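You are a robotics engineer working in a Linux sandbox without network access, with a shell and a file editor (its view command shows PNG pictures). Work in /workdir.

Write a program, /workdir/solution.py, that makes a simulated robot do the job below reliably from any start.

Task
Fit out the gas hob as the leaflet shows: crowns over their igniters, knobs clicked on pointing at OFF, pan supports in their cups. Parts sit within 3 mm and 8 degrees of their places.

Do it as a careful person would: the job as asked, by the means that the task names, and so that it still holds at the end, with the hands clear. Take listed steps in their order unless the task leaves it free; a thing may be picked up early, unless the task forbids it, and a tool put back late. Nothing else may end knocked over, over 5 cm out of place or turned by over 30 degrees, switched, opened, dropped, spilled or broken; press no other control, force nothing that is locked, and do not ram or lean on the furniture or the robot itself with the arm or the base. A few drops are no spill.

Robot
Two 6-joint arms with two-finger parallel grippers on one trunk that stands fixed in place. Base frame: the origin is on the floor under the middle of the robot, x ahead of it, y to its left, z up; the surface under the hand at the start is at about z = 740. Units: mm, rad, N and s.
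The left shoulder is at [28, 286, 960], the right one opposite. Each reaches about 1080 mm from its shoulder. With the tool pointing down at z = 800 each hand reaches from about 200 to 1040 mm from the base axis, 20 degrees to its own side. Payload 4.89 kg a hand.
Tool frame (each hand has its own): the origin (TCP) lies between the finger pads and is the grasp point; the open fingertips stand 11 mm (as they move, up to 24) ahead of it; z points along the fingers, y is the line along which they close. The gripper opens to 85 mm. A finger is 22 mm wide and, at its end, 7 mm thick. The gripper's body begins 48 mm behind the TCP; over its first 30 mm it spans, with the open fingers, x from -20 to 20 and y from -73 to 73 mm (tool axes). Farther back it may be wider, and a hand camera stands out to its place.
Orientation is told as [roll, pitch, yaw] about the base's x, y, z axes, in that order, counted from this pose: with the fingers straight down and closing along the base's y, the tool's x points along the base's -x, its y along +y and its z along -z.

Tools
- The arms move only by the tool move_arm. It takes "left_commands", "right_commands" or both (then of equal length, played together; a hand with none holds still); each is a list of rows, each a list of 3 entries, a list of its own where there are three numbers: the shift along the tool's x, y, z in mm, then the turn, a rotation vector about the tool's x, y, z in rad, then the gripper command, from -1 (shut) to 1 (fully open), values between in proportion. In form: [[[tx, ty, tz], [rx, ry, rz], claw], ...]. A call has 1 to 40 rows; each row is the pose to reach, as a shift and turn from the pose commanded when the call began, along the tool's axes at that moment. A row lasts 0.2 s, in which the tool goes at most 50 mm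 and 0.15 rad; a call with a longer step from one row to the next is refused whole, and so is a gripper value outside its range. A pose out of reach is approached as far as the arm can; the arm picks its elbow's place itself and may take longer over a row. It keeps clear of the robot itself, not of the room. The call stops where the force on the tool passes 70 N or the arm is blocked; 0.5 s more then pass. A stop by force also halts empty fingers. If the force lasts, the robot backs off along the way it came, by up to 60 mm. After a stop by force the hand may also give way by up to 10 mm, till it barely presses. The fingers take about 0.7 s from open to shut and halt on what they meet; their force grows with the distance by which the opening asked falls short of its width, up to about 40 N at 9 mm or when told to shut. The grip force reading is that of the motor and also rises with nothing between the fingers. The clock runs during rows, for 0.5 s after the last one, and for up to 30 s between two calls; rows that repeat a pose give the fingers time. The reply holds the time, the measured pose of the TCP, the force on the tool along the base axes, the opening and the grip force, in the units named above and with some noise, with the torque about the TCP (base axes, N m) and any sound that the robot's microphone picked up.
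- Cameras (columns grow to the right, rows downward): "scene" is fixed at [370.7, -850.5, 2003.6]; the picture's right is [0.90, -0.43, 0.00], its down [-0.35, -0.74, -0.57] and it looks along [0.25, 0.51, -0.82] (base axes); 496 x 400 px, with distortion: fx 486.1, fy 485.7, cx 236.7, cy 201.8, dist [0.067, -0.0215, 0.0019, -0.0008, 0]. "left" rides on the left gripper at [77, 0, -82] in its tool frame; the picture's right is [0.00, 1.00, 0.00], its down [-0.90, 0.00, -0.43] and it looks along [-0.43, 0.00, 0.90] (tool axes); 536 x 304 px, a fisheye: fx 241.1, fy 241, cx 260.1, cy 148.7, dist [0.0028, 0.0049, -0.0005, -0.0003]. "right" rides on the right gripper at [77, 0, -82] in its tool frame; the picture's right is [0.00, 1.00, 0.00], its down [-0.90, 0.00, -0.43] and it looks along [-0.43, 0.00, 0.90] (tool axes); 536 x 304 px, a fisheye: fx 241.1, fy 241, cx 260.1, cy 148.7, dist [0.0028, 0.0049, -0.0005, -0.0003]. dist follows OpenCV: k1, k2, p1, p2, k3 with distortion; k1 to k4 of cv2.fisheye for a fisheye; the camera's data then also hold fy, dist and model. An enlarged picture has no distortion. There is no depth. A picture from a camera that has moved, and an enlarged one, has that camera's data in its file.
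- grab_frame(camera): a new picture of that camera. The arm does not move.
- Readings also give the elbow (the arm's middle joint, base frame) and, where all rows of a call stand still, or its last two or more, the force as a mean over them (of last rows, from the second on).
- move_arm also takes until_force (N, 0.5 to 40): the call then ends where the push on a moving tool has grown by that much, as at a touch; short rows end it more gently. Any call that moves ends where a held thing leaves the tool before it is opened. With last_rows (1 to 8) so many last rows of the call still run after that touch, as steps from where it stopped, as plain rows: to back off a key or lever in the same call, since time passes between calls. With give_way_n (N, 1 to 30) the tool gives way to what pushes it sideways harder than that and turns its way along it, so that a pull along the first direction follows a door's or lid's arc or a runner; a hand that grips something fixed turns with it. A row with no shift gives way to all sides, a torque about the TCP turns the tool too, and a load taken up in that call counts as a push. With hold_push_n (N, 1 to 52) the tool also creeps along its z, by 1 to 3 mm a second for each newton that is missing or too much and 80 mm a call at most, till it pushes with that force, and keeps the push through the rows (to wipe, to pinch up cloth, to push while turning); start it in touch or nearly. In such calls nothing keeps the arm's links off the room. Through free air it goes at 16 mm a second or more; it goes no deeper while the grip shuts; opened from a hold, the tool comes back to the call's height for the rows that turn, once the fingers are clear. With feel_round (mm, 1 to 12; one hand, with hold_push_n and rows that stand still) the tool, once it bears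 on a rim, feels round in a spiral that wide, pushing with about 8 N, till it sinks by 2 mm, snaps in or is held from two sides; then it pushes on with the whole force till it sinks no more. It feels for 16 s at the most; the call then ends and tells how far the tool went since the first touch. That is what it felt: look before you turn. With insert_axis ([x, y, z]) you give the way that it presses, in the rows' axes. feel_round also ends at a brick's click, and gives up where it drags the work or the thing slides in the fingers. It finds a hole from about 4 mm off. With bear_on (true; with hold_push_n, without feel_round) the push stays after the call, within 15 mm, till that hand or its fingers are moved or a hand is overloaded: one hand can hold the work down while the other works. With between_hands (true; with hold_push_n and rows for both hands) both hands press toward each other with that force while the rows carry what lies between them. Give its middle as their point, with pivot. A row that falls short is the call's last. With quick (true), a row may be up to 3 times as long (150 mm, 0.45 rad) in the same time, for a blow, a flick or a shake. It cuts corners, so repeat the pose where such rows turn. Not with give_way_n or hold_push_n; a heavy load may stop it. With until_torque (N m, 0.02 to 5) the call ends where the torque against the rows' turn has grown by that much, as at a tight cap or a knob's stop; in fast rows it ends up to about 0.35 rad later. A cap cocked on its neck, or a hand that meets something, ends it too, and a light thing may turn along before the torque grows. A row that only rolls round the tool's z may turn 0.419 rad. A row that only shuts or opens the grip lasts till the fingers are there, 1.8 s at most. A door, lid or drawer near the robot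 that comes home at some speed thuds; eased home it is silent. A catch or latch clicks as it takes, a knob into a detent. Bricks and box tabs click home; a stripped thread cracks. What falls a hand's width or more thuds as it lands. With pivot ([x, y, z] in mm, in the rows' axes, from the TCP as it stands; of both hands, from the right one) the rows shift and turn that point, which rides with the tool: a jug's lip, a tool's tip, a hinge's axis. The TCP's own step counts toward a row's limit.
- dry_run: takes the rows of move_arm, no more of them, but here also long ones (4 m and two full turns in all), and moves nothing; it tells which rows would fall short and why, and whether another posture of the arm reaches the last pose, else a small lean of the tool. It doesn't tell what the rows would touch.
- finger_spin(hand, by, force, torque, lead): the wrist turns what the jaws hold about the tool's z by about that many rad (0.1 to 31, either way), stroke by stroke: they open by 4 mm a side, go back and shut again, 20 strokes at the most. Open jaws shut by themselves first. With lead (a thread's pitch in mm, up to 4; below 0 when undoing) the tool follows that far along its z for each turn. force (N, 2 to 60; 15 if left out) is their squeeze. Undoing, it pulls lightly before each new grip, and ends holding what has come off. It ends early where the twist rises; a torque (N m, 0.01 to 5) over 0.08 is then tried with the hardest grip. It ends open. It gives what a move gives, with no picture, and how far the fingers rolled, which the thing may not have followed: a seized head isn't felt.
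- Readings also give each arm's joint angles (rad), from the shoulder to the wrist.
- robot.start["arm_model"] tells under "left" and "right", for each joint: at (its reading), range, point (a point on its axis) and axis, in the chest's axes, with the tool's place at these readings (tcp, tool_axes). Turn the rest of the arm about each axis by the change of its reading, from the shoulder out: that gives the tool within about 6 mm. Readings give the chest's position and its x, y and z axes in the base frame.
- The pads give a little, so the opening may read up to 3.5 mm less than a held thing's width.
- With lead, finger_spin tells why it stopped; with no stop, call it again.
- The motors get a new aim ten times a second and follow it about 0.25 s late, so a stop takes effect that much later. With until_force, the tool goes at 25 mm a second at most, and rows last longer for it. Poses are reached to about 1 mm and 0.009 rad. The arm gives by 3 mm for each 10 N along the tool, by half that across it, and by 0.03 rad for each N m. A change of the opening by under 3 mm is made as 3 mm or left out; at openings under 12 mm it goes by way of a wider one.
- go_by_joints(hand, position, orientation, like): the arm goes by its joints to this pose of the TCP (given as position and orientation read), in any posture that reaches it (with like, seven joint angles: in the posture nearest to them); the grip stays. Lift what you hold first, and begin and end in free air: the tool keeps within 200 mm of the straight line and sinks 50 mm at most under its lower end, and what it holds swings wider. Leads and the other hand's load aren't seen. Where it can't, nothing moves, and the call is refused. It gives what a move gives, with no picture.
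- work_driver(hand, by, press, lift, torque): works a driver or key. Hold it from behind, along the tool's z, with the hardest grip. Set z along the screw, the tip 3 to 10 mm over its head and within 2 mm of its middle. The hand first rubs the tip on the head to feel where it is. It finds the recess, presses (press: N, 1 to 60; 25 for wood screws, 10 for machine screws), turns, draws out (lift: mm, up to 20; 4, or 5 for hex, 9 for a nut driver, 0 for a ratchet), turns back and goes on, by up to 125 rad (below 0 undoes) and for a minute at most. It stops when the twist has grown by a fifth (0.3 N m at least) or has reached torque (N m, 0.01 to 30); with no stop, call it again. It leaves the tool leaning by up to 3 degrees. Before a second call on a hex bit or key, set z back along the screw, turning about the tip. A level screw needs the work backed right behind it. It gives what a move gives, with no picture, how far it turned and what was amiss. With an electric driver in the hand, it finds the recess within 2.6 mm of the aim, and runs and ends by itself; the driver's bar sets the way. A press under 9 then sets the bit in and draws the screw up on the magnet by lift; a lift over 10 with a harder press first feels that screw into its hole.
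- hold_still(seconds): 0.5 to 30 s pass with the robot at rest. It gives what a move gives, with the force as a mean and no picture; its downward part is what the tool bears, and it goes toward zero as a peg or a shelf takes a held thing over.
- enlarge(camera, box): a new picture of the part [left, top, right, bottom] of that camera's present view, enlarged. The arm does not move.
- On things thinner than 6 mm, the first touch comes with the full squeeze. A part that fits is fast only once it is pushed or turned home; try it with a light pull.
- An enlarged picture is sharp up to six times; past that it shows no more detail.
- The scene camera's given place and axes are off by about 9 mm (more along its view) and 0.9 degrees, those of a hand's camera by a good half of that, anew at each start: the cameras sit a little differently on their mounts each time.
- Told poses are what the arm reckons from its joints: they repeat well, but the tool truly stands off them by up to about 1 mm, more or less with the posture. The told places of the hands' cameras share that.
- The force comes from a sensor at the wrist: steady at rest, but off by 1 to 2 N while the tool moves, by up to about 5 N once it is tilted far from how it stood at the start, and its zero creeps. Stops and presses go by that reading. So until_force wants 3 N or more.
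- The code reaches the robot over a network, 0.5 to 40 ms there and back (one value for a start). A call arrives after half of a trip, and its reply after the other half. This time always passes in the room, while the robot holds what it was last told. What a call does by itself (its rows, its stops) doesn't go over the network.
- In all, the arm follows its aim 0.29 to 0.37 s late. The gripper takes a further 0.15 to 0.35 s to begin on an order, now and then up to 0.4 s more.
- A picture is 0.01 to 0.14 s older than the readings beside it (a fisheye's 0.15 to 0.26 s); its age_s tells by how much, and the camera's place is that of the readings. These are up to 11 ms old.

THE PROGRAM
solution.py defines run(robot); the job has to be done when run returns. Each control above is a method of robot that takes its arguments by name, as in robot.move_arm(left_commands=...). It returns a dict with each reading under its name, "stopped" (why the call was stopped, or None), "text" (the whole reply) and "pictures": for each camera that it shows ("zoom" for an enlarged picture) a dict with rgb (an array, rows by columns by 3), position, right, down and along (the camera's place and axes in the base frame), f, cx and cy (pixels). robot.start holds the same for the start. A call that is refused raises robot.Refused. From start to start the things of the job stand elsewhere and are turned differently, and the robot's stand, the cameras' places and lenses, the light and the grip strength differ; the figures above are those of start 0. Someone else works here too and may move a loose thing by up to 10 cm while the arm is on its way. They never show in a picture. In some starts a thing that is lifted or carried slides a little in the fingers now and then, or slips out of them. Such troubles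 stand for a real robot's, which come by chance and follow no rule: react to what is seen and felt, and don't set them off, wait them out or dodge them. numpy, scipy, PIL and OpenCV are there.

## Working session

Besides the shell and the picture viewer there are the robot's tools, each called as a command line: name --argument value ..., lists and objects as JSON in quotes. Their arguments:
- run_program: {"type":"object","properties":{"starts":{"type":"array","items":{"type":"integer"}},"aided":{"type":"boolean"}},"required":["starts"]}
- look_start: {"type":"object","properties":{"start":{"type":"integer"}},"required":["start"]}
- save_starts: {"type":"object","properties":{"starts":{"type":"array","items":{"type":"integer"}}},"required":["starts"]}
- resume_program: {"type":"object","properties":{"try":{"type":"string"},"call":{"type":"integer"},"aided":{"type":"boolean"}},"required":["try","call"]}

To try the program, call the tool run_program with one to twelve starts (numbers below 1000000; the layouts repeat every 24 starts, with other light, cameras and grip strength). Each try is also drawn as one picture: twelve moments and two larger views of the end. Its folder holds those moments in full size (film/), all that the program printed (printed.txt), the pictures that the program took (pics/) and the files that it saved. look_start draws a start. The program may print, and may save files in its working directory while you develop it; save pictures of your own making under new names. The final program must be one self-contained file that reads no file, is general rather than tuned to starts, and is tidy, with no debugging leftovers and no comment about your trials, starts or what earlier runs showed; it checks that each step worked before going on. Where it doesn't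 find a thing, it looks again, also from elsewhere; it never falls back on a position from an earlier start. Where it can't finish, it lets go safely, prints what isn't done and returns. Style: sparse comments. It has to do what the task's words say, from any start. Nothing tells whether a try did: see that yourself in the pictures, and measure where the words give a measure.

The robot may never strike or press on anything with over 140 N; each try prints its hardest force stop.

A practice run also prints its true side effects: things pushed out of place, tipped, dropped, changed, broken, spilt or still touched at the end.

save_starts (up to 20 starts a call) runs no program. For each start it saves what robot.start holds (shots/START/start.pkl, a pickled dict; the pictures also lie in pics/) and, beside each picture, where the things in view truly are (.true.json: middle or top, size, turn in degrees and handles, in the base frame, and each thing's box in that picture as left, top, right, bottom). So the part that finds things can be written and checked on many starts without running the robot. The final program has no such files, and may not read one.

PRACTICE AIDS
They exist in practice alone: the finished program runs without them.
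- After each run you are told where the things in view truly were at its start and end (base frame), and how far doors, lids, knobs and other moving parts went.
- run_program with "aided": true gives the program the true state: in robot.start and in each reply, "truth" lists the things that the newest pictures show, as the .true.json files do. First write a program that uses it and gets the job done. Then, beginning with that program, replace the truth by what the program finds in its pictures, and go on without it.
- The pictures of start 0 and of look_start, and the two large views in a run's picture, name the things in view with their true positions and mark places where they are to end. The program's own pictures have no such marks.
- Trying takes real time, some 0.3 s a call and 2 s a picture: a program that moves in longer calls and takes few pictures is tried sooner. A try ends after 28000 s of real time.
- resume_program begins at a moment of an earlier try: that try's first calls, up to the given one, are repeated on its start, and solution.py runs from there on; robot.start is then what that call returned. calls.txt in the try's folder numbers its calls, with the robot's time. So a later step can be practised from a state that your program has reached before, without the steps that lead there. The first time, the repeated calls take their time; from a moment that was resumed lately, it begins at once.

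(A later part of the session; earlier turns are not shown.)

```bash
cd /workdir; grep -v '^   #' runs/011_start0/log.txt | awk '/== .*knob/{f=1} f' | cut -c1-200 | head -60
```

```text
== left knob left True [865.13 380.98] [-0.   -0.   -0.33] [0.   0.   0.37] t 126.8
sight knob [-0.32 0.58 0.30 | -0.0 0.0 -0.0] 0.978
shut 12.1 12 39.9 [ 0.2 -0.5  0.3] [ 0.25 -0.42 -0.03]
held [1.57 -0.27 0.25 | 0.1 -0.4 -0.1] 0.998 12.1
target [0.15 0.05 -0.00 | -0.0 0.0 -0.0] 0.81
trim [-0.2   0.24 15.24] [ 0.4  0.  -0.3]
down [ 0.5  -0.16  3.44] [ 1.6 -0.2 -0.1] 0 stopped in row 13 (left hand): the force on the tool changed by as much as was asked; the commanded pose now lies on the row's line, as far along as the too
push 20 [538.9  89.  832.9] [-0.9  0.9 19.1] 
push 32 [539.   89.  832.8] [-4.1  2.7 31.1] 
push 42 [538.3  89.4 832.1] [-5.7  6.1 40.3]  snap
TROUBLE lifting was stopped (fell short) t 494.5 [538.1  89.6 852.9] 23.8 
== left knob left True [538.74  89.54] [0.   0.   0.37] [0.   0.   0.37] t 497.4
sight knob [-0.00 0.41 -0.16 | -0.0 0.0 -0.1] 0.977
shut 12.1 12 39.8 [ 0.2 -1.5  0.4] [-0.04 -0.65  0.12]
held [1.12 -0.72 0.37 | -0.1 -0.2 -0.1] 0.97 12.1
target [0.10 0.20 0.00 | -0.0 0.0 -0.0] 0.767
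trim [ 0.1  -0.37 16.01] [0.1 0.  0.3]
down [ 0.7  -0.07  6.51] [ 0.7 -0.4 -0.2] 0 stopped in row 11 (left hand): the force on the tool changed by as much as was asked; the commanded pose now lies on the row's line, as far along as the too
down [ 0.4  -0.37  1.31] [ 0.4 -0.2  0.3] 0 stopped in row 7 (left hand): the force on the tool changed by as much as was asked; the commanded pose now lies on the row's line, as far along as the tool
push 20 [538.7  89.2 833. ] [-1.   0.4 18.7] 
push 32 [538.7  89.1 832.8] [-2.9  1.2 32.3] 
push 42 [538.7  89.4 831.7] [-5.1  2.3 42.1]  snap
TROUBLE lifting was stopped (fell short) t 528.2 [537.9  90.  851.8] 23.8 
== left knob left True [538.74  89.54] [0.   0.   0.37] [0.   0.   0.37] t 531.1
sight knob [0.28 0.16 -0.02 | -0.0 -0.0 0.3] 0.978
shut 12.1 12 39.6 [ 0.  -0.3  0.4] [-0.02 -0.5  -0.01]
held [1.05 -0.54 0.16 | -0.0 -0.3 -0.0] 1.026 12.1
target [0.08 0.06 -0.03 | -0.0 -0.0 -0.0] 0.784
trim [-0.22 -0.01 16.07] [ 0.3 -0.5  0.2]
down [ 0.58 -0.21  5.87] [ 0.3 -0.6  0. ] 0 stopped in row 11 (left hand): the force on the tool changed by as much as was asked; the commanded pose now lies on the row's line, as far along as the too
down [ 0.78 -0.21  1.17] [ 0.8 -0.3  1.8] 0 stopped in row 9 (left hand): the force on the tool changed by as much as was asked; the commanded pose now lies on the row's line, as far along as the tool
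push 20 [538.9  89.3 832.9] [-0.5  0.4 19.2] 
push 32 [539.3  89.2 833. ] [-1.7  0.4 30.7] 
push 42 [539.   89.2 831.9] [-6.2  3.6 41.1]  snap
TROUBLE lifting was stopped (fell short) t 562.1 [537.9  90.1 852.8] 23.8 
== left knob left True [538.74  89.54] [0.   0.   0.37] [0.   0.   0.37] t 565.2
sight knob [-0.05 0.20 0.02 | -0.0 0.0 -0.2] 0.989
shut 12.1 12 40.0 [ 0.1 -0.8  0.8] [-0.19 -0.34 -0.35]
held [1.15 -0.37 0.13 | -0.0 -0.1 -0.0] 0.97 12.1
target [0.09 0.06 -0.02 | -0.0 0.0 -0.0] 0.805
trim [ 0.23  0.37 15.76] [-0.1  0.   0.2]
down [ 0.33 -0.63 10.06] [0.4 0.3 0.6] 0 stopped in row 8 (left hand): the force on the tool changed by as much as was asked; the commanded pose now lies on the row's line, as far along as the tool go
down [ 0.43 -0.33  9.86] [ 1.3 -0.2  0.5] 0 stopped in row 5 (left hand): the force on the tool changed by as much as was asked; the commanded pose now lies on the row's line, as far along as the tool
held [0.04 0.01 -0.23 | -0.0 0.3 0.0] 1.012 12.1
target [0.17 -0.23 -0.00 | -0.0 0.0 -0.0] 0.767
trim [-0.08  0.3  15.83] [ 0.1 -0.1  0.2]
down [ 0.62 -0.    5.03] [ 1.  -0.2  0. ] 0 stopped in row 11 (left hand): the force on the tool changed by as much as was asked; the commanded pose now lies on the row's line, as far along as the too
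down [ 0.62 -0.3   1.13] [0.8 0.1 1.4] 0 stopped in row 8 (left hand): the force on the tool changed by as much as was asked; the commanded pose now lies on the row's line, as far along as the tool go
push 20 [538.1  88.8 832.8] [-0.4  3.8 19.2] 
push 32 [538.4  89.3 831.8] [-2.6  6.3 29.2]  snap
TROUBLE lifting was stopped (fell short) t 603.9 [536.7  89.3 857.6] 23.8 
== left knob left True [538.74  89.54] [0.   0.   0.37] [0.   0.   0.37] t 606.8
sight knob [0.07 0.26 -0.15 | 0.0 -0.0 -0.2] 0.989
shut 12.1 12 39.8 [ 0.4 -1.   0.7] [-0.51 -0.39  0.22]
held [1.19 -0.33 0.35 | -0.0 -0.1 -0.0] 1.025 12.1
target [0.07 0.03 0.03 | 0.0 0.0 -0.0] 0.784
trim [-0.11  0.01 16.37] [0.4 0.  0.2]
down [ 0.79 -0.09  2.67] [ 1.   0.1 -0.1] 0 stopped in row 13 (left hand): the force on the tool changed by as much as was asked; the commanded pose now lies on the row's line, as far along as the too
push 20 [538.4  89.1 833.2] [-1.2  0.6 21.1] 
push 32 [538.6  89.1 833.1] [-4.2  5.2 33.8] 
```

```bash
cd /workdir; ls runs/011_start0 | grep -v '^k[0-9]' | head; grep -n -m12 hold_push runs/011_start0/calls.txt | cut -c1-400; grep -n -A3 -m3 "hold_push" runs/008_start0/calls.txt | cut -c1-300; grep -v '^   #' runs/008_start0/log.txt | awk '/== .*knob/{f=1} f' | cut -c1-600 | head -20
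```

```text
calls.txt
film
film.png
log.txt
pics
printed.txt
solution.py
== left knob left True [865.16 380.92] [  -0.12   -0.     -0.     -0.32  794.78 -181.96] [   0.37    0.      0.      0.37  565.81 -131.06]
sight knob [-0.72 0.42 0.98 | 0.0 -0.0 -0.6] 0.76 88
at [ 0.56  0.12 -0.21] [ 0.5 -0.6  0. ]
shut 12.1 10.8 39.5 [ 0.3 -0.4  0.6] [ 0.26  0.02 -0.21]
lift None 12.1 [ 0.1 -0.4 -0.3] [ 0.05 -0.01  0.01]
held [1.68 0.04 0.05 | -0.0 -0.2 -0.1] 0.86 74 12.1 tilt [0.00 0.00 0.00 | -0.3 -0.0 -0.3]
target [-0.12 0.16 0.03 | 0.0 0.0 -0.0] (np.float64(0.7073170731707317), 41)
trim False [ 0.53 -0.22 19.19] [ 0.  -0.2 -0.1]
down True [ 0.43 -0.02  5.19] [ 0.6 -0.3  1.1] time: 468.1
left_position: [537.7, 89.7, 833.8]
left_orientation: [0.0, 0.003, 0.002]
left_ft_force: [0.6, -0.3, 1.1]
left_wrist_torque: [0.02, 0.03, 0.03]
left_width: 12.1
left_grasp_force: 39.2
left
push 15 [ 0.83 -0.32  4.99] [-0.2  0.1 14.1] time: 470.0
left_position: [538.1, 89.4, 833.6]
left_orientation: [-0.002, -0.002, 0.002]
left_ft_force: [-0.2, 0.1, 14.1]
```

```bash
cd /workdir; grep -v '^   #' runs/011_start1/log.txt | awk '/== .*knob/{f=1} f' | cut -c1-130 | head -40; echo; grep -v '^   #' runs/011_start3/log.txt | awk '/== .*knob/{f=1} f' | cut -c1-130 | head -40
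```

```text
== left knob left True [892.52 362.04] [-0.   -0.   -0.01] [0.   0.   0.37] t 127.0
sight knob [-0.08 0.90 0.27 | 0.0 0.0 -0.1] 0.88
shut 12.1 12 39.1 [ 0.6 -0.2  0.7] [ 0.24 -0.34  0.49]
held [-0.39 -0.67 0.16 | -0.0 0.7 -0.0] 1.01 12.1
target [0.64 0.02 0.05 | 0.0 0.0 -0.0] 0.829
trim [-0.12  0.51 15.48] [ 0.5 -0.5  0.2]
down [ 0.08  0.01 10.08] [ 0.  -1.1  0.3] 0 stopped in row 8 (left hand): the force on the tool changed by as much as was asked; t
down [-0.22 -0.49  9.58] [ 0.5 -0.9  0.2] 0 stopped in row 6 (left hand): the force on the tool changed by as much as was asked; t
held [-0.01 0.00 -0.02 | 0.0 0.3 0.0] 1.01 12.1
target [0.42 -0.20 0.05 | 0.0 0.0 -0.0] 0.81
trim [-0.23 -0.08 15.76] [ 0.2 -0.3  0.7]
down [ 0.07 -0.48  9.76] [ 0.6 -1.1  0.8] 0 stopped in row 9 (left hand): the force on the tool changed by as much as was asked; t
down [ 0.47 -0.38  9.86] [ 0.2 -1.8  1.1] 0 stopped in row 5 (left hand): the force on the tool changed by as much as was asked; t
held [0.00 -0.01 -0.02 | -0.0 0.1 0.0] 1.025 12.1
target [0.56 -0.07 0.05 | 0.0 0.0 -0.0] 0.837
trim [ 0.17  0.19 15.85] [-0.2 -0.2  0.2]
down [-0.23 -1.01  6.55] [-0.3 -0.6 -0.4] 0 stopped in row 11 (left hand): the force on the tool changed by as much as was asked; 
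down [-0.13 -0.41  1.35] [ 0.  -1.4  1. ] 0 stopped in row 8 (left hand): the force on the tool changed by as much as was asked; t
push 20 [540.9  90.2 834.6] [-2.  -2.5 18.8] 
push 32 [540.8  89.5 833.4] [-6.6 -0.4 30.4]  snap
TROUBLE lifting was stopped (fell short) t 725.0 [541.2  91.2 857.8] 23.8 
== left knob left True [540.48  90.38] [0.   0.   0.37] [0.   0.   0.37] t 727.9
sight knob [0.60 0.10 0.00 | 0.0 0.0 0.1] 0.934
shut 12.1 12 39.2 [ 0.8 -3.9  0.5] [-0.28 -0.98 -0.14]
held [-0.63 -1.30 -0.09 | -0.1 1.0 -0.1] 1.01 12.1
target [0.54 -0.07 0.04 | 0.0 0.0 -0.0] 0.781
trim [ 0.4  -0.25 16.37] [0.1 0.  0.3]
down [-0.2  -0.55  9.47] [ 0.2 -2.1 -0.1] 0 stopped in row 9 (left hand): the force on the tool changed by as much as was asked; t
down [-0.2  -0.35  9.87] [-0.2 -1.3  1.3] 0 stopped in row 4 (left hand): the force on the tool changed by as much as was asked; t
held [0.09 -0.02 -0.10 | -0.0 -0.4 0.0] 1.009 12.1
target [0.29 -0.05 0.00 | -0.0 0.0 -0.0] 0.769
trim [ 0.49 -0.56 15.31] [ 0.1 -0.2 -0.3]
down [ 0.09 -0.66  9.41] [ 0.2 -1.1  1.1] 0 stopped in row 9 (left hand): the force on the tool changed by as much as was asked; t
down [ 0.19 -0.96  0.91] [ 0.2 -0.7  2.5] 0 stopped in row 11 (left hand): the force on the tool changed by as much as was asked; 
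push 20 [541.2  89.5 834. ] [-4.5 -0.8 20.7] 
push 32 [541.2  89.5 833.9] [-7.2  0.5 32. ] 
push 42 [540.9  89.3 833.2] [-10.5   1.9  41.5]  snap
TROUBLE lifting was stopped (fell short) t 773.0 [541.   90.7 853.5] 23.8 
== left knob left True [540.48  90.38] [0.   0.   0.37] [0.   0.   0.37] t 775.9
sight knob [0.62 -0.24 0.12 | -0.0 0.0 0.4] 0.935

== left knob left True [892.54 301.6 ] [-0. -0.  0.] [0.   0.   0.37] t 129.0
sight knob [-0.14 -0.16 0.35 | 0.0 0.0 -0.1] 0.989
shut 12.0 12 46.8 [0.2 0.1 0.6] [ 0.4  -0.74  0.79]
held [0.85 -1.43 0.41 | -0.0 0.4 -0.1] 0.913 12.0
target [-0.14 0.13 -0.06 | -0.0 -0.0 -0.0] 0.75
trim [ 0.39 -0.28 16.02] [-0.1  0.1  0.1]
down [ 0.49 -0.08  9.92] [ 1.1 -0.7  0.1] 0 stopped in row 9 (left hand): the force on the tool changed by as much as was asked; t
down [ 0.79 -0.38  9.72] [ 1.4 -1.   0.7] 0 stopped in row 5 (left hand): the force on the tool changed by as much as was asked; t
held [-0.01 -0.01 -0.12 | 0.1 0.6 -0.0] 0.968 12.0
target [-0.20 0.28 -0.04 | 0.0 -0.0 -0.0] 0.771
trim [-0.03 -0.81 15.79] [-0.1 -0.1 -0.2]
down [ 0.47 -0.91  9.79] [ 1.  -0.3  0.7] 0 stopped in row 9 (left hand): the force on the tool changed by as much as was asked; t
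down [ 0.77 -0.71  9.59] [ 2.1 -1.1  0.8] 0 stopped in row 5 (left hand): the force on the tool changed by as much as was asked; t
held [0.01 0.04 -0.04 | 0.1 0.0 -0.0] 0.962 12.0
target [-0.06 0.25 -0.09 | -0.0 -0.0 -0.0] 0.8
trim [ 0.06  0.09 16.3 ] [0.  0.  0.2]
down [ 0.46 -0.31 10.2 ] [ 0.8 -1.2  0.5] 0 stopped in row 8 (left hand): the force on the tool changed by as much as was asked; t
down [ 0.76 -0.71  9.5 ] [ 1.2 -1.1  0.3] 0 stopped in row 6 (left hand): the force on the tool changed by as much as was asked; t
held [-0.01 0.03 0.00 | 0.1 0.1 -0.0] 0.953 12.0
target [-0.01 0.00 -0.07 | -0.0 -0.0 -0.0] 0.761
trim [ 0.26 -0.88 16.48] [ 0.2  0.  -0.2]
down [ 0.46 -0.58  9.28] [ 0.9 -0.9  0.5] 0 stopped in row 10 (left hand): the force on the tool changed by as much as was asked; 
down [ 0.86 -0.58  8.98] [ 1.1 -0.7  0.6] 0 stopped in row 6 (left hand): the force on the tool changed by as much as was asked; t
TROUBLE the knob does not go into its place t 588.2 [538.   89.2 880.8] 12.0 
```

```bash
cd /workdir; head -5 runs/011_start3/calls.txt | cut -c1-300; wc -l runs/011_start3/calls.txt; awk '$0 ~ /46[0-9]\.|47[0-9]\./' runs/011_start3/calls.txt | head -5 | cut -c1-200; cat dev/x1.py; grep -v '^   #' runs/008_start0/log.txt | awk '/== .*knob/{f=1} f' | cut -c1-900 | sed -n 20,100p | grep -v "^right\|^chest\|elbow\|joint"
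```

```text
1 0.0 s grab_frame
2 0.1 s grab_frame
3 0.1 s grab_frame
4 0.3 s grab_frame
5 5.0 s move_arm
308 runs/011_start3/calls.txt
234 462.6 s move_arm
235 464.8 s move_arm
236 466.3 s move_arm
237 467.9 s move_arm
238 467.9 s enlarge

def run(robot):
    job = Job(robot) if "arm_model" in robot.start else None
    R, L = job.arms
    L.lens[:] = [-4.16122, 4.5767, 2.72638, 0.00298, -0.00325, -0.00361, -0.00353]
    R.lens[:] = [0.7635, 0.32754, 11.58872, -0.00129, -0.00252, 0.00281, -0.00017]
    R.hob = frame((715.27, 14.68, 783.08)); L.hob = frame((714.01, 14.39, 782.18), (0, 0, -0.001))
    w = job.world = World(L.hob)
    long, square = Thing(LONG, frame((629.9, 403.2, 739.3), (0, 0, 0.008))), Thing(SQUARE, frame((573.4, -338.4, 740.3), (0, 0, 1.549)))
    w.things = [long, square]
    job.active = L
    def trial(arm, thing, grasp, name):
        try:
            job.pick(arm, thing, grasp)
        except Trouble as t:
            log(name, t, arm.opening)
            grip = inv(arm.tool) @ thing.pose
            job.held = thing, grip
            arm.move(arm.line_to(arm.aim, raised(arm.tool, HOVER), 10))
        g0 = g = job.held[1]
        for wait in (0, 3, 10, 15):
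            if wait: robot.hold_still(seconds=wait)
            views = job.look_close(arm, thing.kind, None)
            g, sh = find_held(views, thing.kind, g)
            log(name, wait, describe(inv(g0) @ g), sh, arm.opening)
        keep("held", views, thing.kind, views[0].tool @ g)
        target = thing.pose @ inv(g)
        arm.move(arm.line_to(arm.aim, raised(target, 6), 5), free=False)
        arm.lower(raised(target, -2), 5, 1.5)
        job.held = None
        arm.set_opening(arm.opening + 13, False)
        arm.move(arm.line_to(arm.aim, raised(arm.tool, HOVER), 10))
    trial(L, long, Grasp((-19, 0), 32, 0, 0, 6), "long finger")
    trial(L, long, Grasp((0, 0), 26, np.pi / 4, 0, 31.5), "long diagonal")
    trial(R, square, Grasp((0, 37.5), 33, -np.pi / 2, 0, 6), "square 33")
    trial(R, square, Grasp((0, 37.5), 29, np.pi / 2, 0, 6), "square 29 reversed")
    trial(R, square, Grasp((0, 38.5), 31, -np.pi / 2, 0.4, 6), "square tilted")
left_ft_force: [-0.2, 0.1, 14.1]
left_mean force: [-0.83, 0.51, 12.66]
left_wrist_torque: [0.0, 0.0, 0.03]
left_width: 12.1
left_grasp_force: 39.4
push 30 [ 0.93 -0.42  4.89] [-4.8  2.6 31. ] time: 471.8
left_position: [538.2, 89.3, 833.5]
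left_orientation: [-0.002, -0.003, 0.002]
left_ft_force: [-4.8, 2.6, 31.0]
left_mean force: [-3.88, 2.09, 28.12]
left_wrist_torque: [0.05, 0.09, 0.03]
left_width: 12.1
left_grasp_force: 39.9
push 48 [ 0.73 -0.42  3.99] [-9.2  4.8 48.1] time: 473.7
left_position: [538.0, 89.3, 832.6]
left_orientation: [-0.002, -0.003, 0.002]
left_ft_force: [-9.2, 4.8, 48.1]
left_mean force: [-8.13, 4.16, 44.79]
left_wrist_torque: [0.12, 0.2, 0.04]
left_width: 12.1
left_grasp_force: 39.7
heard: snap
placed [-0.28 0.04 3.91 | -0.0 -1.0 0.2] (np.float64(0.7439024390243902), 82)
== middle knob left True [916.9  536.01] [  -0.29   -0.     -0.      0.48  854.2  -181.96] [   0.49    0.      0.      0.49  612.57 -131.06]
sight knob [-0.73 -0.17 0.81 | 0.0 -0.0 -0.1] 0.83 89
at [ 0.01  0.52 -0.54] [ 0.4 -0.6  0. ]
shut 12.1 10.8 40.2 [ 0.4  0.1 -0.2] [ 0.01  0.62 -0.44]
lift None 12.1 [ 0.2 -0.7 -0.3] [ 0.1   0.01 -0.01]
held [0.46 0.44 0.05 | -0.0 0.1 0.0] 0.85 74 12.1 tilt [0.00 0.00 0.00 | 0.0 -0.2 0.3]
target [0.00 0.00 0.00 | 0.0 0.0 -0.0] (0.0, 0)
trim False [-0.25  0.26 18.65] [ 0.2  0.  -0.3]
down True [ 0.25 -0.04  5.25] [0.3 0.  1.2] time: 507.3
left_position: [538.8, 14.5, 833.6]
left_orientation: [-0.007, -0.005, -0.002]
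left_ft_force: [0.3, 0.0, 1.2]
left_wrist_torque: [0.02, 0.02, 0.0]
left_width: 12.1
left_grasp_force: 39.5
l
```

```bash
cd /workdir; cat dev/p1_models.py
```

```text
"""Fits out a gas hob in the leaflet's order: crowns, caps, bezels, knobs, pan supports.

Poses are 4x4 matrices in mm. A part's frame lies under its middle with z up; the hob's
frame lies in the middle of its plate with x pointing from the knobs to the burners.
"""
from contextlib import suppress
from functools import cached_property, lru_cache

import cv2
import numpy as np
from numpy.linalg import inv, norm
from scipy.spatial.transform import Rotation

PLATE_LEVEL, TABLE = 782.0, -42.4
BURNERS = {"large": (76.7, -108.1, 33.0), "medium": (136.5, 108.1, 27.0), "small": (-37.6, 108.1, 21.0)}
SPINDLES = [(-175.4, y) for y in (75.0, 0.0, -75.0)]
SUPPORTS = {"long": (49.4, 108.1, 166.7), "square": (76.8, -108.1, 86.1)}
SUPPORT_SIDE = 86.1
CUPS = [(x + a * half, y + b * SUPPORT_SIDE) for x, y, half in SUPPORTS.values() for a in (-1, 1) for b in (-1, 1)]

HOVER = 38.0
PLAIN, DARK, MARK = range(3)

DOWN = np.diag([-1.0, 1.0, -1.0, 1.0])
CAMERA = np.array([[0, -0.9032, -0.4293, 77], [1, 0, 0, 0], [0, -0.4293, 0.9032, -82], [0, 0, 0, 1]])


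# ---------------------------------------------------------------- geometry

def frame(shift=(0, 0, 0), turn=(0, 0, 0)):
    pose = np.eye(4)
    pose[:3, :3] = Rotation.from_rotvec(turn).as_matrix()
    pose[:3, 3] = shift
    return pose


def spin(angle):
    return frame(turn=(0, 0, angle))


def raised(pose, height):
    return frame((0, 0, height)) @ pose


def apply(pose, points):
    return np.asarray(points, float) @ pose[:3, :3].T + pose[:3, 3]


def turn_of(pose):
    return Rotation.from_matrix(pose[:3, :3]).as_rotvec()


def yaw_of(pose):
    return np.arctan2(pose[1, 0], pose[0, 0])


def tilt_of(pose):
    return np.arccos(np.clip(pose[2, 2], -1, 1))


def blend(a, b, share):
    step = inv(a) @ b
    return a @ frame(step[:3, 3] * share, turn_of(step) * share)


def gap(a, b):
    return norm(a[:3, 3] - b[:3, 3]), norm(turn_of(inv(a) @ b))


def unit(vectors):
    return vectors / (norm(vectors, axis=-1, keepdims=True) + 1e-9)


class Shape:
    """Upright tubes and boxes, and points along the edges that a picture shows of them.

    A DARK edge counts only where it is the outline, and is darker on its inner side; a MARK is brighter on its left.
    """

    def __init__(self):
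        self.tubes, self.boxes, self.pins = [], [], []
        self.points, self.tangents, self.looks = np.zeros((0, 3)), np.zeros((0, 3)), np.zeros(0, int)

    def add_edge(self, points, tangents, look):
        self.points = np.vstack([self.points, points])
        self.tangents = np.vstack([self.tangents, tangents])
        self.looks = np.r_[self.looks, [look] * len(points)]

    def circle(self, x, y, z, r, look=PLAIN, count=None):
        a = np.linspace(0, 2 * np.pi, count or int(16 + 1.6 * r), endpoint=False) + 0.03
        self.add_edge(np.c_[x + r * np.cos(a), y + r * np.sin(a), z + 0 * a], np.c_[-np.sin(a), np.cos(a), 0 * a], look)

    def line(self, start, end, look=PLAIN, pitch=2.0):
        along = np.subtract(end, start, dtype=float)
        count = max(2, int(norm(along) / pitch))
        self.add_edge(start + (np.arange(count)[:, None] + 0.5) / count * along, np.tile(unit(along), (count, 1)), look)

    def tube(self, x, y, inner, outer, low, high):
        self.tubes.append((x, y, inner, outer, low, high))

    def box(self, a, b):
        self.boxes.append((np.minimum(a, b), np.maximum(a, b)))

    def drum(self, x, y, r, low, high, look, inner=0):
        self.tube(x, y, inner, r, low, high)
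        self.circle(x, y, low, r, look)
        self.circle(x, y, high, r, look)

    def pin(self, x, y, r, low, high, look):
        self.tube(x, y, 0, r, low, high)
        self.pins.append((x, y, r, low + 2, high - 1, look))

    def bar(self, a, b, pitch):
        self.box(a, b)
        for z in (a[2], b[2]):
            corners = [(a[0], a[1], z), (b[0], a[1], z), (b[0], b[1], z), (a[0], b[1], z)]
            for k in range(4):
                self.line(corners[k - 1], corners[k], DARK, pitch)

    def edges(self, eye):
        points, tangents, looks = [self.points], [self.tangents], [self.looks]
        for x, y, r, low, high, look in self.pins:
            bearing = np.arctan2(eye[1] - y, eye[0] - x)
            spread = np.arccos(min(1, r / np.hypot(eye[0] - x, eye[1] - y)))
            for a in (bearing - spread, bearing + spread):
                points.append(np.linspace((x + r * np.cos(a), y + r * np.sin(a), low),
                                          (x + r * np.cos(a), y + r * np.sin(a), high), 8))
                tangents.append(np.tile((0.0, 0.0, 1.0), (8, 1)))
                looks.append(np.full(8, look))
        return np.vstack(points), np.vstack(tangents), np.concatenate(looks)

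    def hides(self, points, eye, slack=0.25):
        """Tells for each point whether a solid lies between it and the eye."""
        way = eye - points
        way[np.abs(way) < 1e-9] = 1e-9
        hidden = np.zeros(len(points), bool)
        for low, high in self.boxes:
            a, b = (low + slack - points) / way, (high - slack - points) / way
            hidden |= np.minimum(np.maximum(a, b).min(1), 1) > np.maximum(np.minimum(a, b).max(1), 0)
        flat = (way[:, :2] ** 2).sum(1)
        for x, y, inner, outer, low, high in self.tubes:
            offset = points[:, :2] - (x, y)
            middle = -(offset * way[:, :2]).sum(1) / flat
            miss = ((offset + middle[:, None] * way[:, :2]) ** 2).sum(1)
            a, b = (low + slack / 3 - points[:, 2]) / way[:, 2], (high - slack / 3 - points[:, 2]) / way[:, 2]
            enter, leave = np.maximum(np.minimum(a, b), 0), np.minimum(np.maximum(a, b), 1)
            chords = []
            for r in (outer - slack, inner and inner + slack):
                half = np.sqrt(np.maximum(r * r - miss, 0) / flat)
                chords.append(np.maximum(np.minimum(leave, middle + half) - np.maximum(enter, middle - half), 0))
            hidden |= chords[0] - chords[1] > 1e-9
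        return hidden

    def distance(self, points):
        """The least distance of the points from the solids."""
        least = np.inf
        for low, high in self.boxes:
            least = min(least, (np.maximum(np.maximum(low - points, points - high), 0) ** 2).sum(1).min())
        for x, y, _, outer, low, high in self.tubes:
            beside = np.maximum(np.hypot(points[:, 0] - x, points[:, 1] - y) - outer, 0)
            least = min(least, (beside ** 2 + np.maximum(np.maximum(low - points[:, 2], points[:, 2] - high), 0) ** 2).min())
        return np.sqrt(least)

    @cached_property
    def bounds(self):
        return self.skin.min(0), self.skin.max(0)

    @cached_property
    def skin(self):
        """Points spread over the solids' surfaces."""
        points = []
        for low, high in self.boxes:
            pitch = np.clip((high - low).min() / 2.5, 7, 18)
            grid = np.stack(np.meshgrid(*[np.linspace(a, b, int((b - a) / pitch) + 2) for a, b in zip(low, high)]), -1)
            points.append(grid[((grid == low) | (grid == high)).any(-1)])
        for x, y, _, r, low, high in self.tubes:
            a, z = (v.ravel() for v in np.meshgrid(np.arange(16) * np.pi / 8, np.linspace(low, high, int((high - low) / 20) + 2)))
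            points.append(np.c_[x + r * np.cos(a), y + r * np.sin(a), z])
        return np.vstack(points)


# ---------------------------------------------------------------- models

def hob_shape(with_seats):
    shape = Shape()
    for x, y in CUPS:
        shape.tube(x, y, 5.35, 8.95, 0, 3.0)
        shape.tube(x, y, 6.9, 8.95, 0, 4.75)
        for z, r in ((0, 8.95), (4.75, 8.95), (0, 5.35), (3.0, 5.35)):
            shape.circle(x, y, z, r, DARK)
    for x, y in SPINDLES:
        shape.drum(x, y, 8.95, 0, 6.2, DARK)
        shape.tube(x, y, 0, 7.4, 0, 7.8)
        shape.drum(x + 27, y, 2.2, -0.2, 0, DARK)
        if with_seats:
            shape.pin(x, y, 3, 8, 23, PLAIN)
            shape.circle(x, y, 24, 2)
        else:
            shape.tube(x, y, 0, 3.6, 0, 24)
    for x, y, r in BURNERS.values() if with_seats else ():
        shape.drum(x, y, r + 0.85, 0, 8, PLAIN, r - 3.6)
        shape.tube(x, y, r - 5.1, r + 0.85, 0, 6.5)
        for z, inner in ((8, r - 3.6), (6.5, r - 5.1), (0, r - 5.1)):
            shape.circle(x, y, z, inner)
        shape.pin(x - r - 7.5, y, 2.7, 0, 19.5, PLAIN)
        shape.circle(x - r - 7.5, y, 23.1, 1)
    return shape


def crown_shape(r):
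    shape = Shape()
    shape.tube(0, 0, r - 10.1, r - 5.5, 0, 7)
    shape.tube(0, 0, r - 10.1, r - 0.1, 7, 13)
    shape.tube(0, 0, r - 9.7, r - 0.4, 13, 20)
    shape.circle(0, 0, 20, r - 0.45, count=90)
    for z, radius in ((0, r - 10.1), (7, r - 0.1), (13, r - 10.1)):
        shape.circle(0, 0, z, radius)
    shape.drum(-r - 7.5, 0, 6.7, 7, 12, PLAIN, 3.6)
    shape.circle(-r - 7.5, 0, 12, 3.6)
    return shape


def cap_shape(r):
    shape = Shape()
    shape.tube(0, 0, 0, r - 12.5, 0, 8)
    shape.drum(0, 0, r + 0.1, 8, 11.8, DARK)
    return shape


def bezel_shape():
    shape = Shape()
    shape.tube(0, 0, 9.4, 21, 1, 7)
    shape.drum(0, 0, 21, 0, 8, PLAIN, 10.4)
    for z, r in ((8, 10.4), (7, 9.4), (1, 9.4)):
        shape.circle(0, 0, z, r)
    return shape


def knob_shape():
    shape = Shape()
    shape.tube(0, 0, 0, 18, 0, 11.8)
    shape.circle(0, 0, 0, 18)
    shape.circle(0, 0, 11.8, 18, DARK)
    shape.bar((-17, -5.7, 11), (17, 5.7, 26), 2)
    shape.bar((-16.2, -4.7, 11), (16.2, 4.7, 27.8), 2)
    mark = [(4.9, -1.3, 28.1), (15.1, -1.3, 28.1), (15.1, 1.3, 28.1), (4.9, 1.3, 28.1)]
    for k in range(4):
        shape.line(mark[k - 1], mark[k], MARK, 0.8)
    return shape


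def support_shape(half, burners):
    shape, side = Shape(), SUPPORT_SIDE
    for s in (-1, 1):
        shape.bar((s * half - 3.7, -side - 3.7, 31.3), (s * half + 3.7, side + 3.7, 39), 6)
        shape.bar((-half - 3.7, s * side - 3.7, 31.3), (half + 3.7, s * side + 3.7, 39), 6)
        shape.bar((s * (burners[-1] + 26.1), -3, 37), (s * (half + 2.8), 3, 46.7), 6)
        for x in burners:
            shape.bar((x - 3, s * 26.1, 37), (x + 3, s * (side + 2.8), 46.7), 6)
        for x in (-half, half):
            shape.pin(x, s * side, 4.35, 0, 31.3, DARK)
    if len(burners) > 1:
        shape.bar((-3.4, -side, 31.4), (3.4, side, 39), 6)
        shape.bar((burners[0] + 26.1, -3, 37), (burners[1] - 26.1, 3, 46.7), 6)
    return shape


def leaflet_shape():
    shape = Shape()
    shape.box((0, -205, 0), (190, 205, 2))
    shape.line((0, -205, 1), (0, 205, 1), pitch=14)
    for y in (-205, 205):
        shape.line((0, y, 2), (190, y, 2), pitch=10)
        shape.line((0, y, 2), (144, y, 252), pitch=10)
    for z in range(0, 252, 12):
        shape.box((0.57 * (z + 12), -205, z), (0.57 * (z + 12) + 8, 205, z + 12))
    return shape


def carton_shape():
    shape = Shape()
    shape.box((0, -115, 0), (150, 115, 76))
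    for z in (0, 76):
        shape.line((0, -115, z), (0, 115, z), pitch=8)
    for y in (-115, 115):
        shape.line((0, y, 76), (150, y, 76), pitch=8)
    return shape


def fingertip(opening):
    """How far the fingertips stand ahead of the TCP."""
    return 11.5 + 57.15 * (np.sqrt(1 - (opening / 114.3 - 0.095) ** 2) - 0.761)


@lru_cache(maxsize=None)
def gripper_shape(opening):
    shape, tip, pad = Shape(), fingertip(opening), opening / 2
    for s in (-1, 1):
        shape.box((-11.5, s * (pad - 0.5), tip - 38), (11.5, s * (pad + 7.5), tip))
        shape.box((-11.5, s * (pad + 5), tip - 55), (11.5, s * (pad + 17), tip - 12))
        shape.box((-20, s * (pad + 1), tip - 60), (20, s * (pad + 30), tip - 39))
        shape.box((-20, s * min(pad + 1, 12), -85), (20, s * (62 + pad / 4), tip - 56))
    shape.box((-38, -40, -150), (38, 40, -62))
    return shape


def solid_box(a, b):
    shape = Shape()
    shape.box(a, b)
    return shape


class Kind:
    """A kind of part; turns tells how many ways round it fits (0: any), usual the share of its edges that shows."""

    def __init__(self, family, size, shape, radius, turns):
        self.family, self.name = family, f"{size} {family}".strip()
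        self.shape, self.radius, self.turns = shape, radius, turns
        self.usual = 0.68 if family == "crown" else 0.88


HOB_MARKS, HOB = hob_shape(False), hob_shape(True)
HOB_BODY = solid_box((-234, -235, TABLE), (234, 235, -1))
CAMERA_BODY = solid_box((35, -22, -125), (100, 22, -72))
LEAFLET, CARTON = leaflet_shape(), carton_shape()
CROWNS = {size: Kind("crown", size, crown_shape(r), r, 1) for size, (_, _, r) in BURNERS.items()}
CAPS = {size: Kind("cap", size, cap_shape(r + 2), r + 2, 0) for size, (_, _, r) in BURNERS.items()}
BEZEL, KNOB = Kind("bezel", "", bezel_shape(), 21, 0), Kind("knob", "", knob_shape(), 18, 1)
LONG = Kind("support", "long", support_shape(SUPPORTS["long"][2], (-87, 87)), 193, 2)
SQUARE = Kind("support", "square", support_shape(SUPPORTS["square"][2], (0,)), 128, 4)
ROUND_KINDS = [*CROWNS.values(), *CAPS.values(), BEZEL, KNOB]
```

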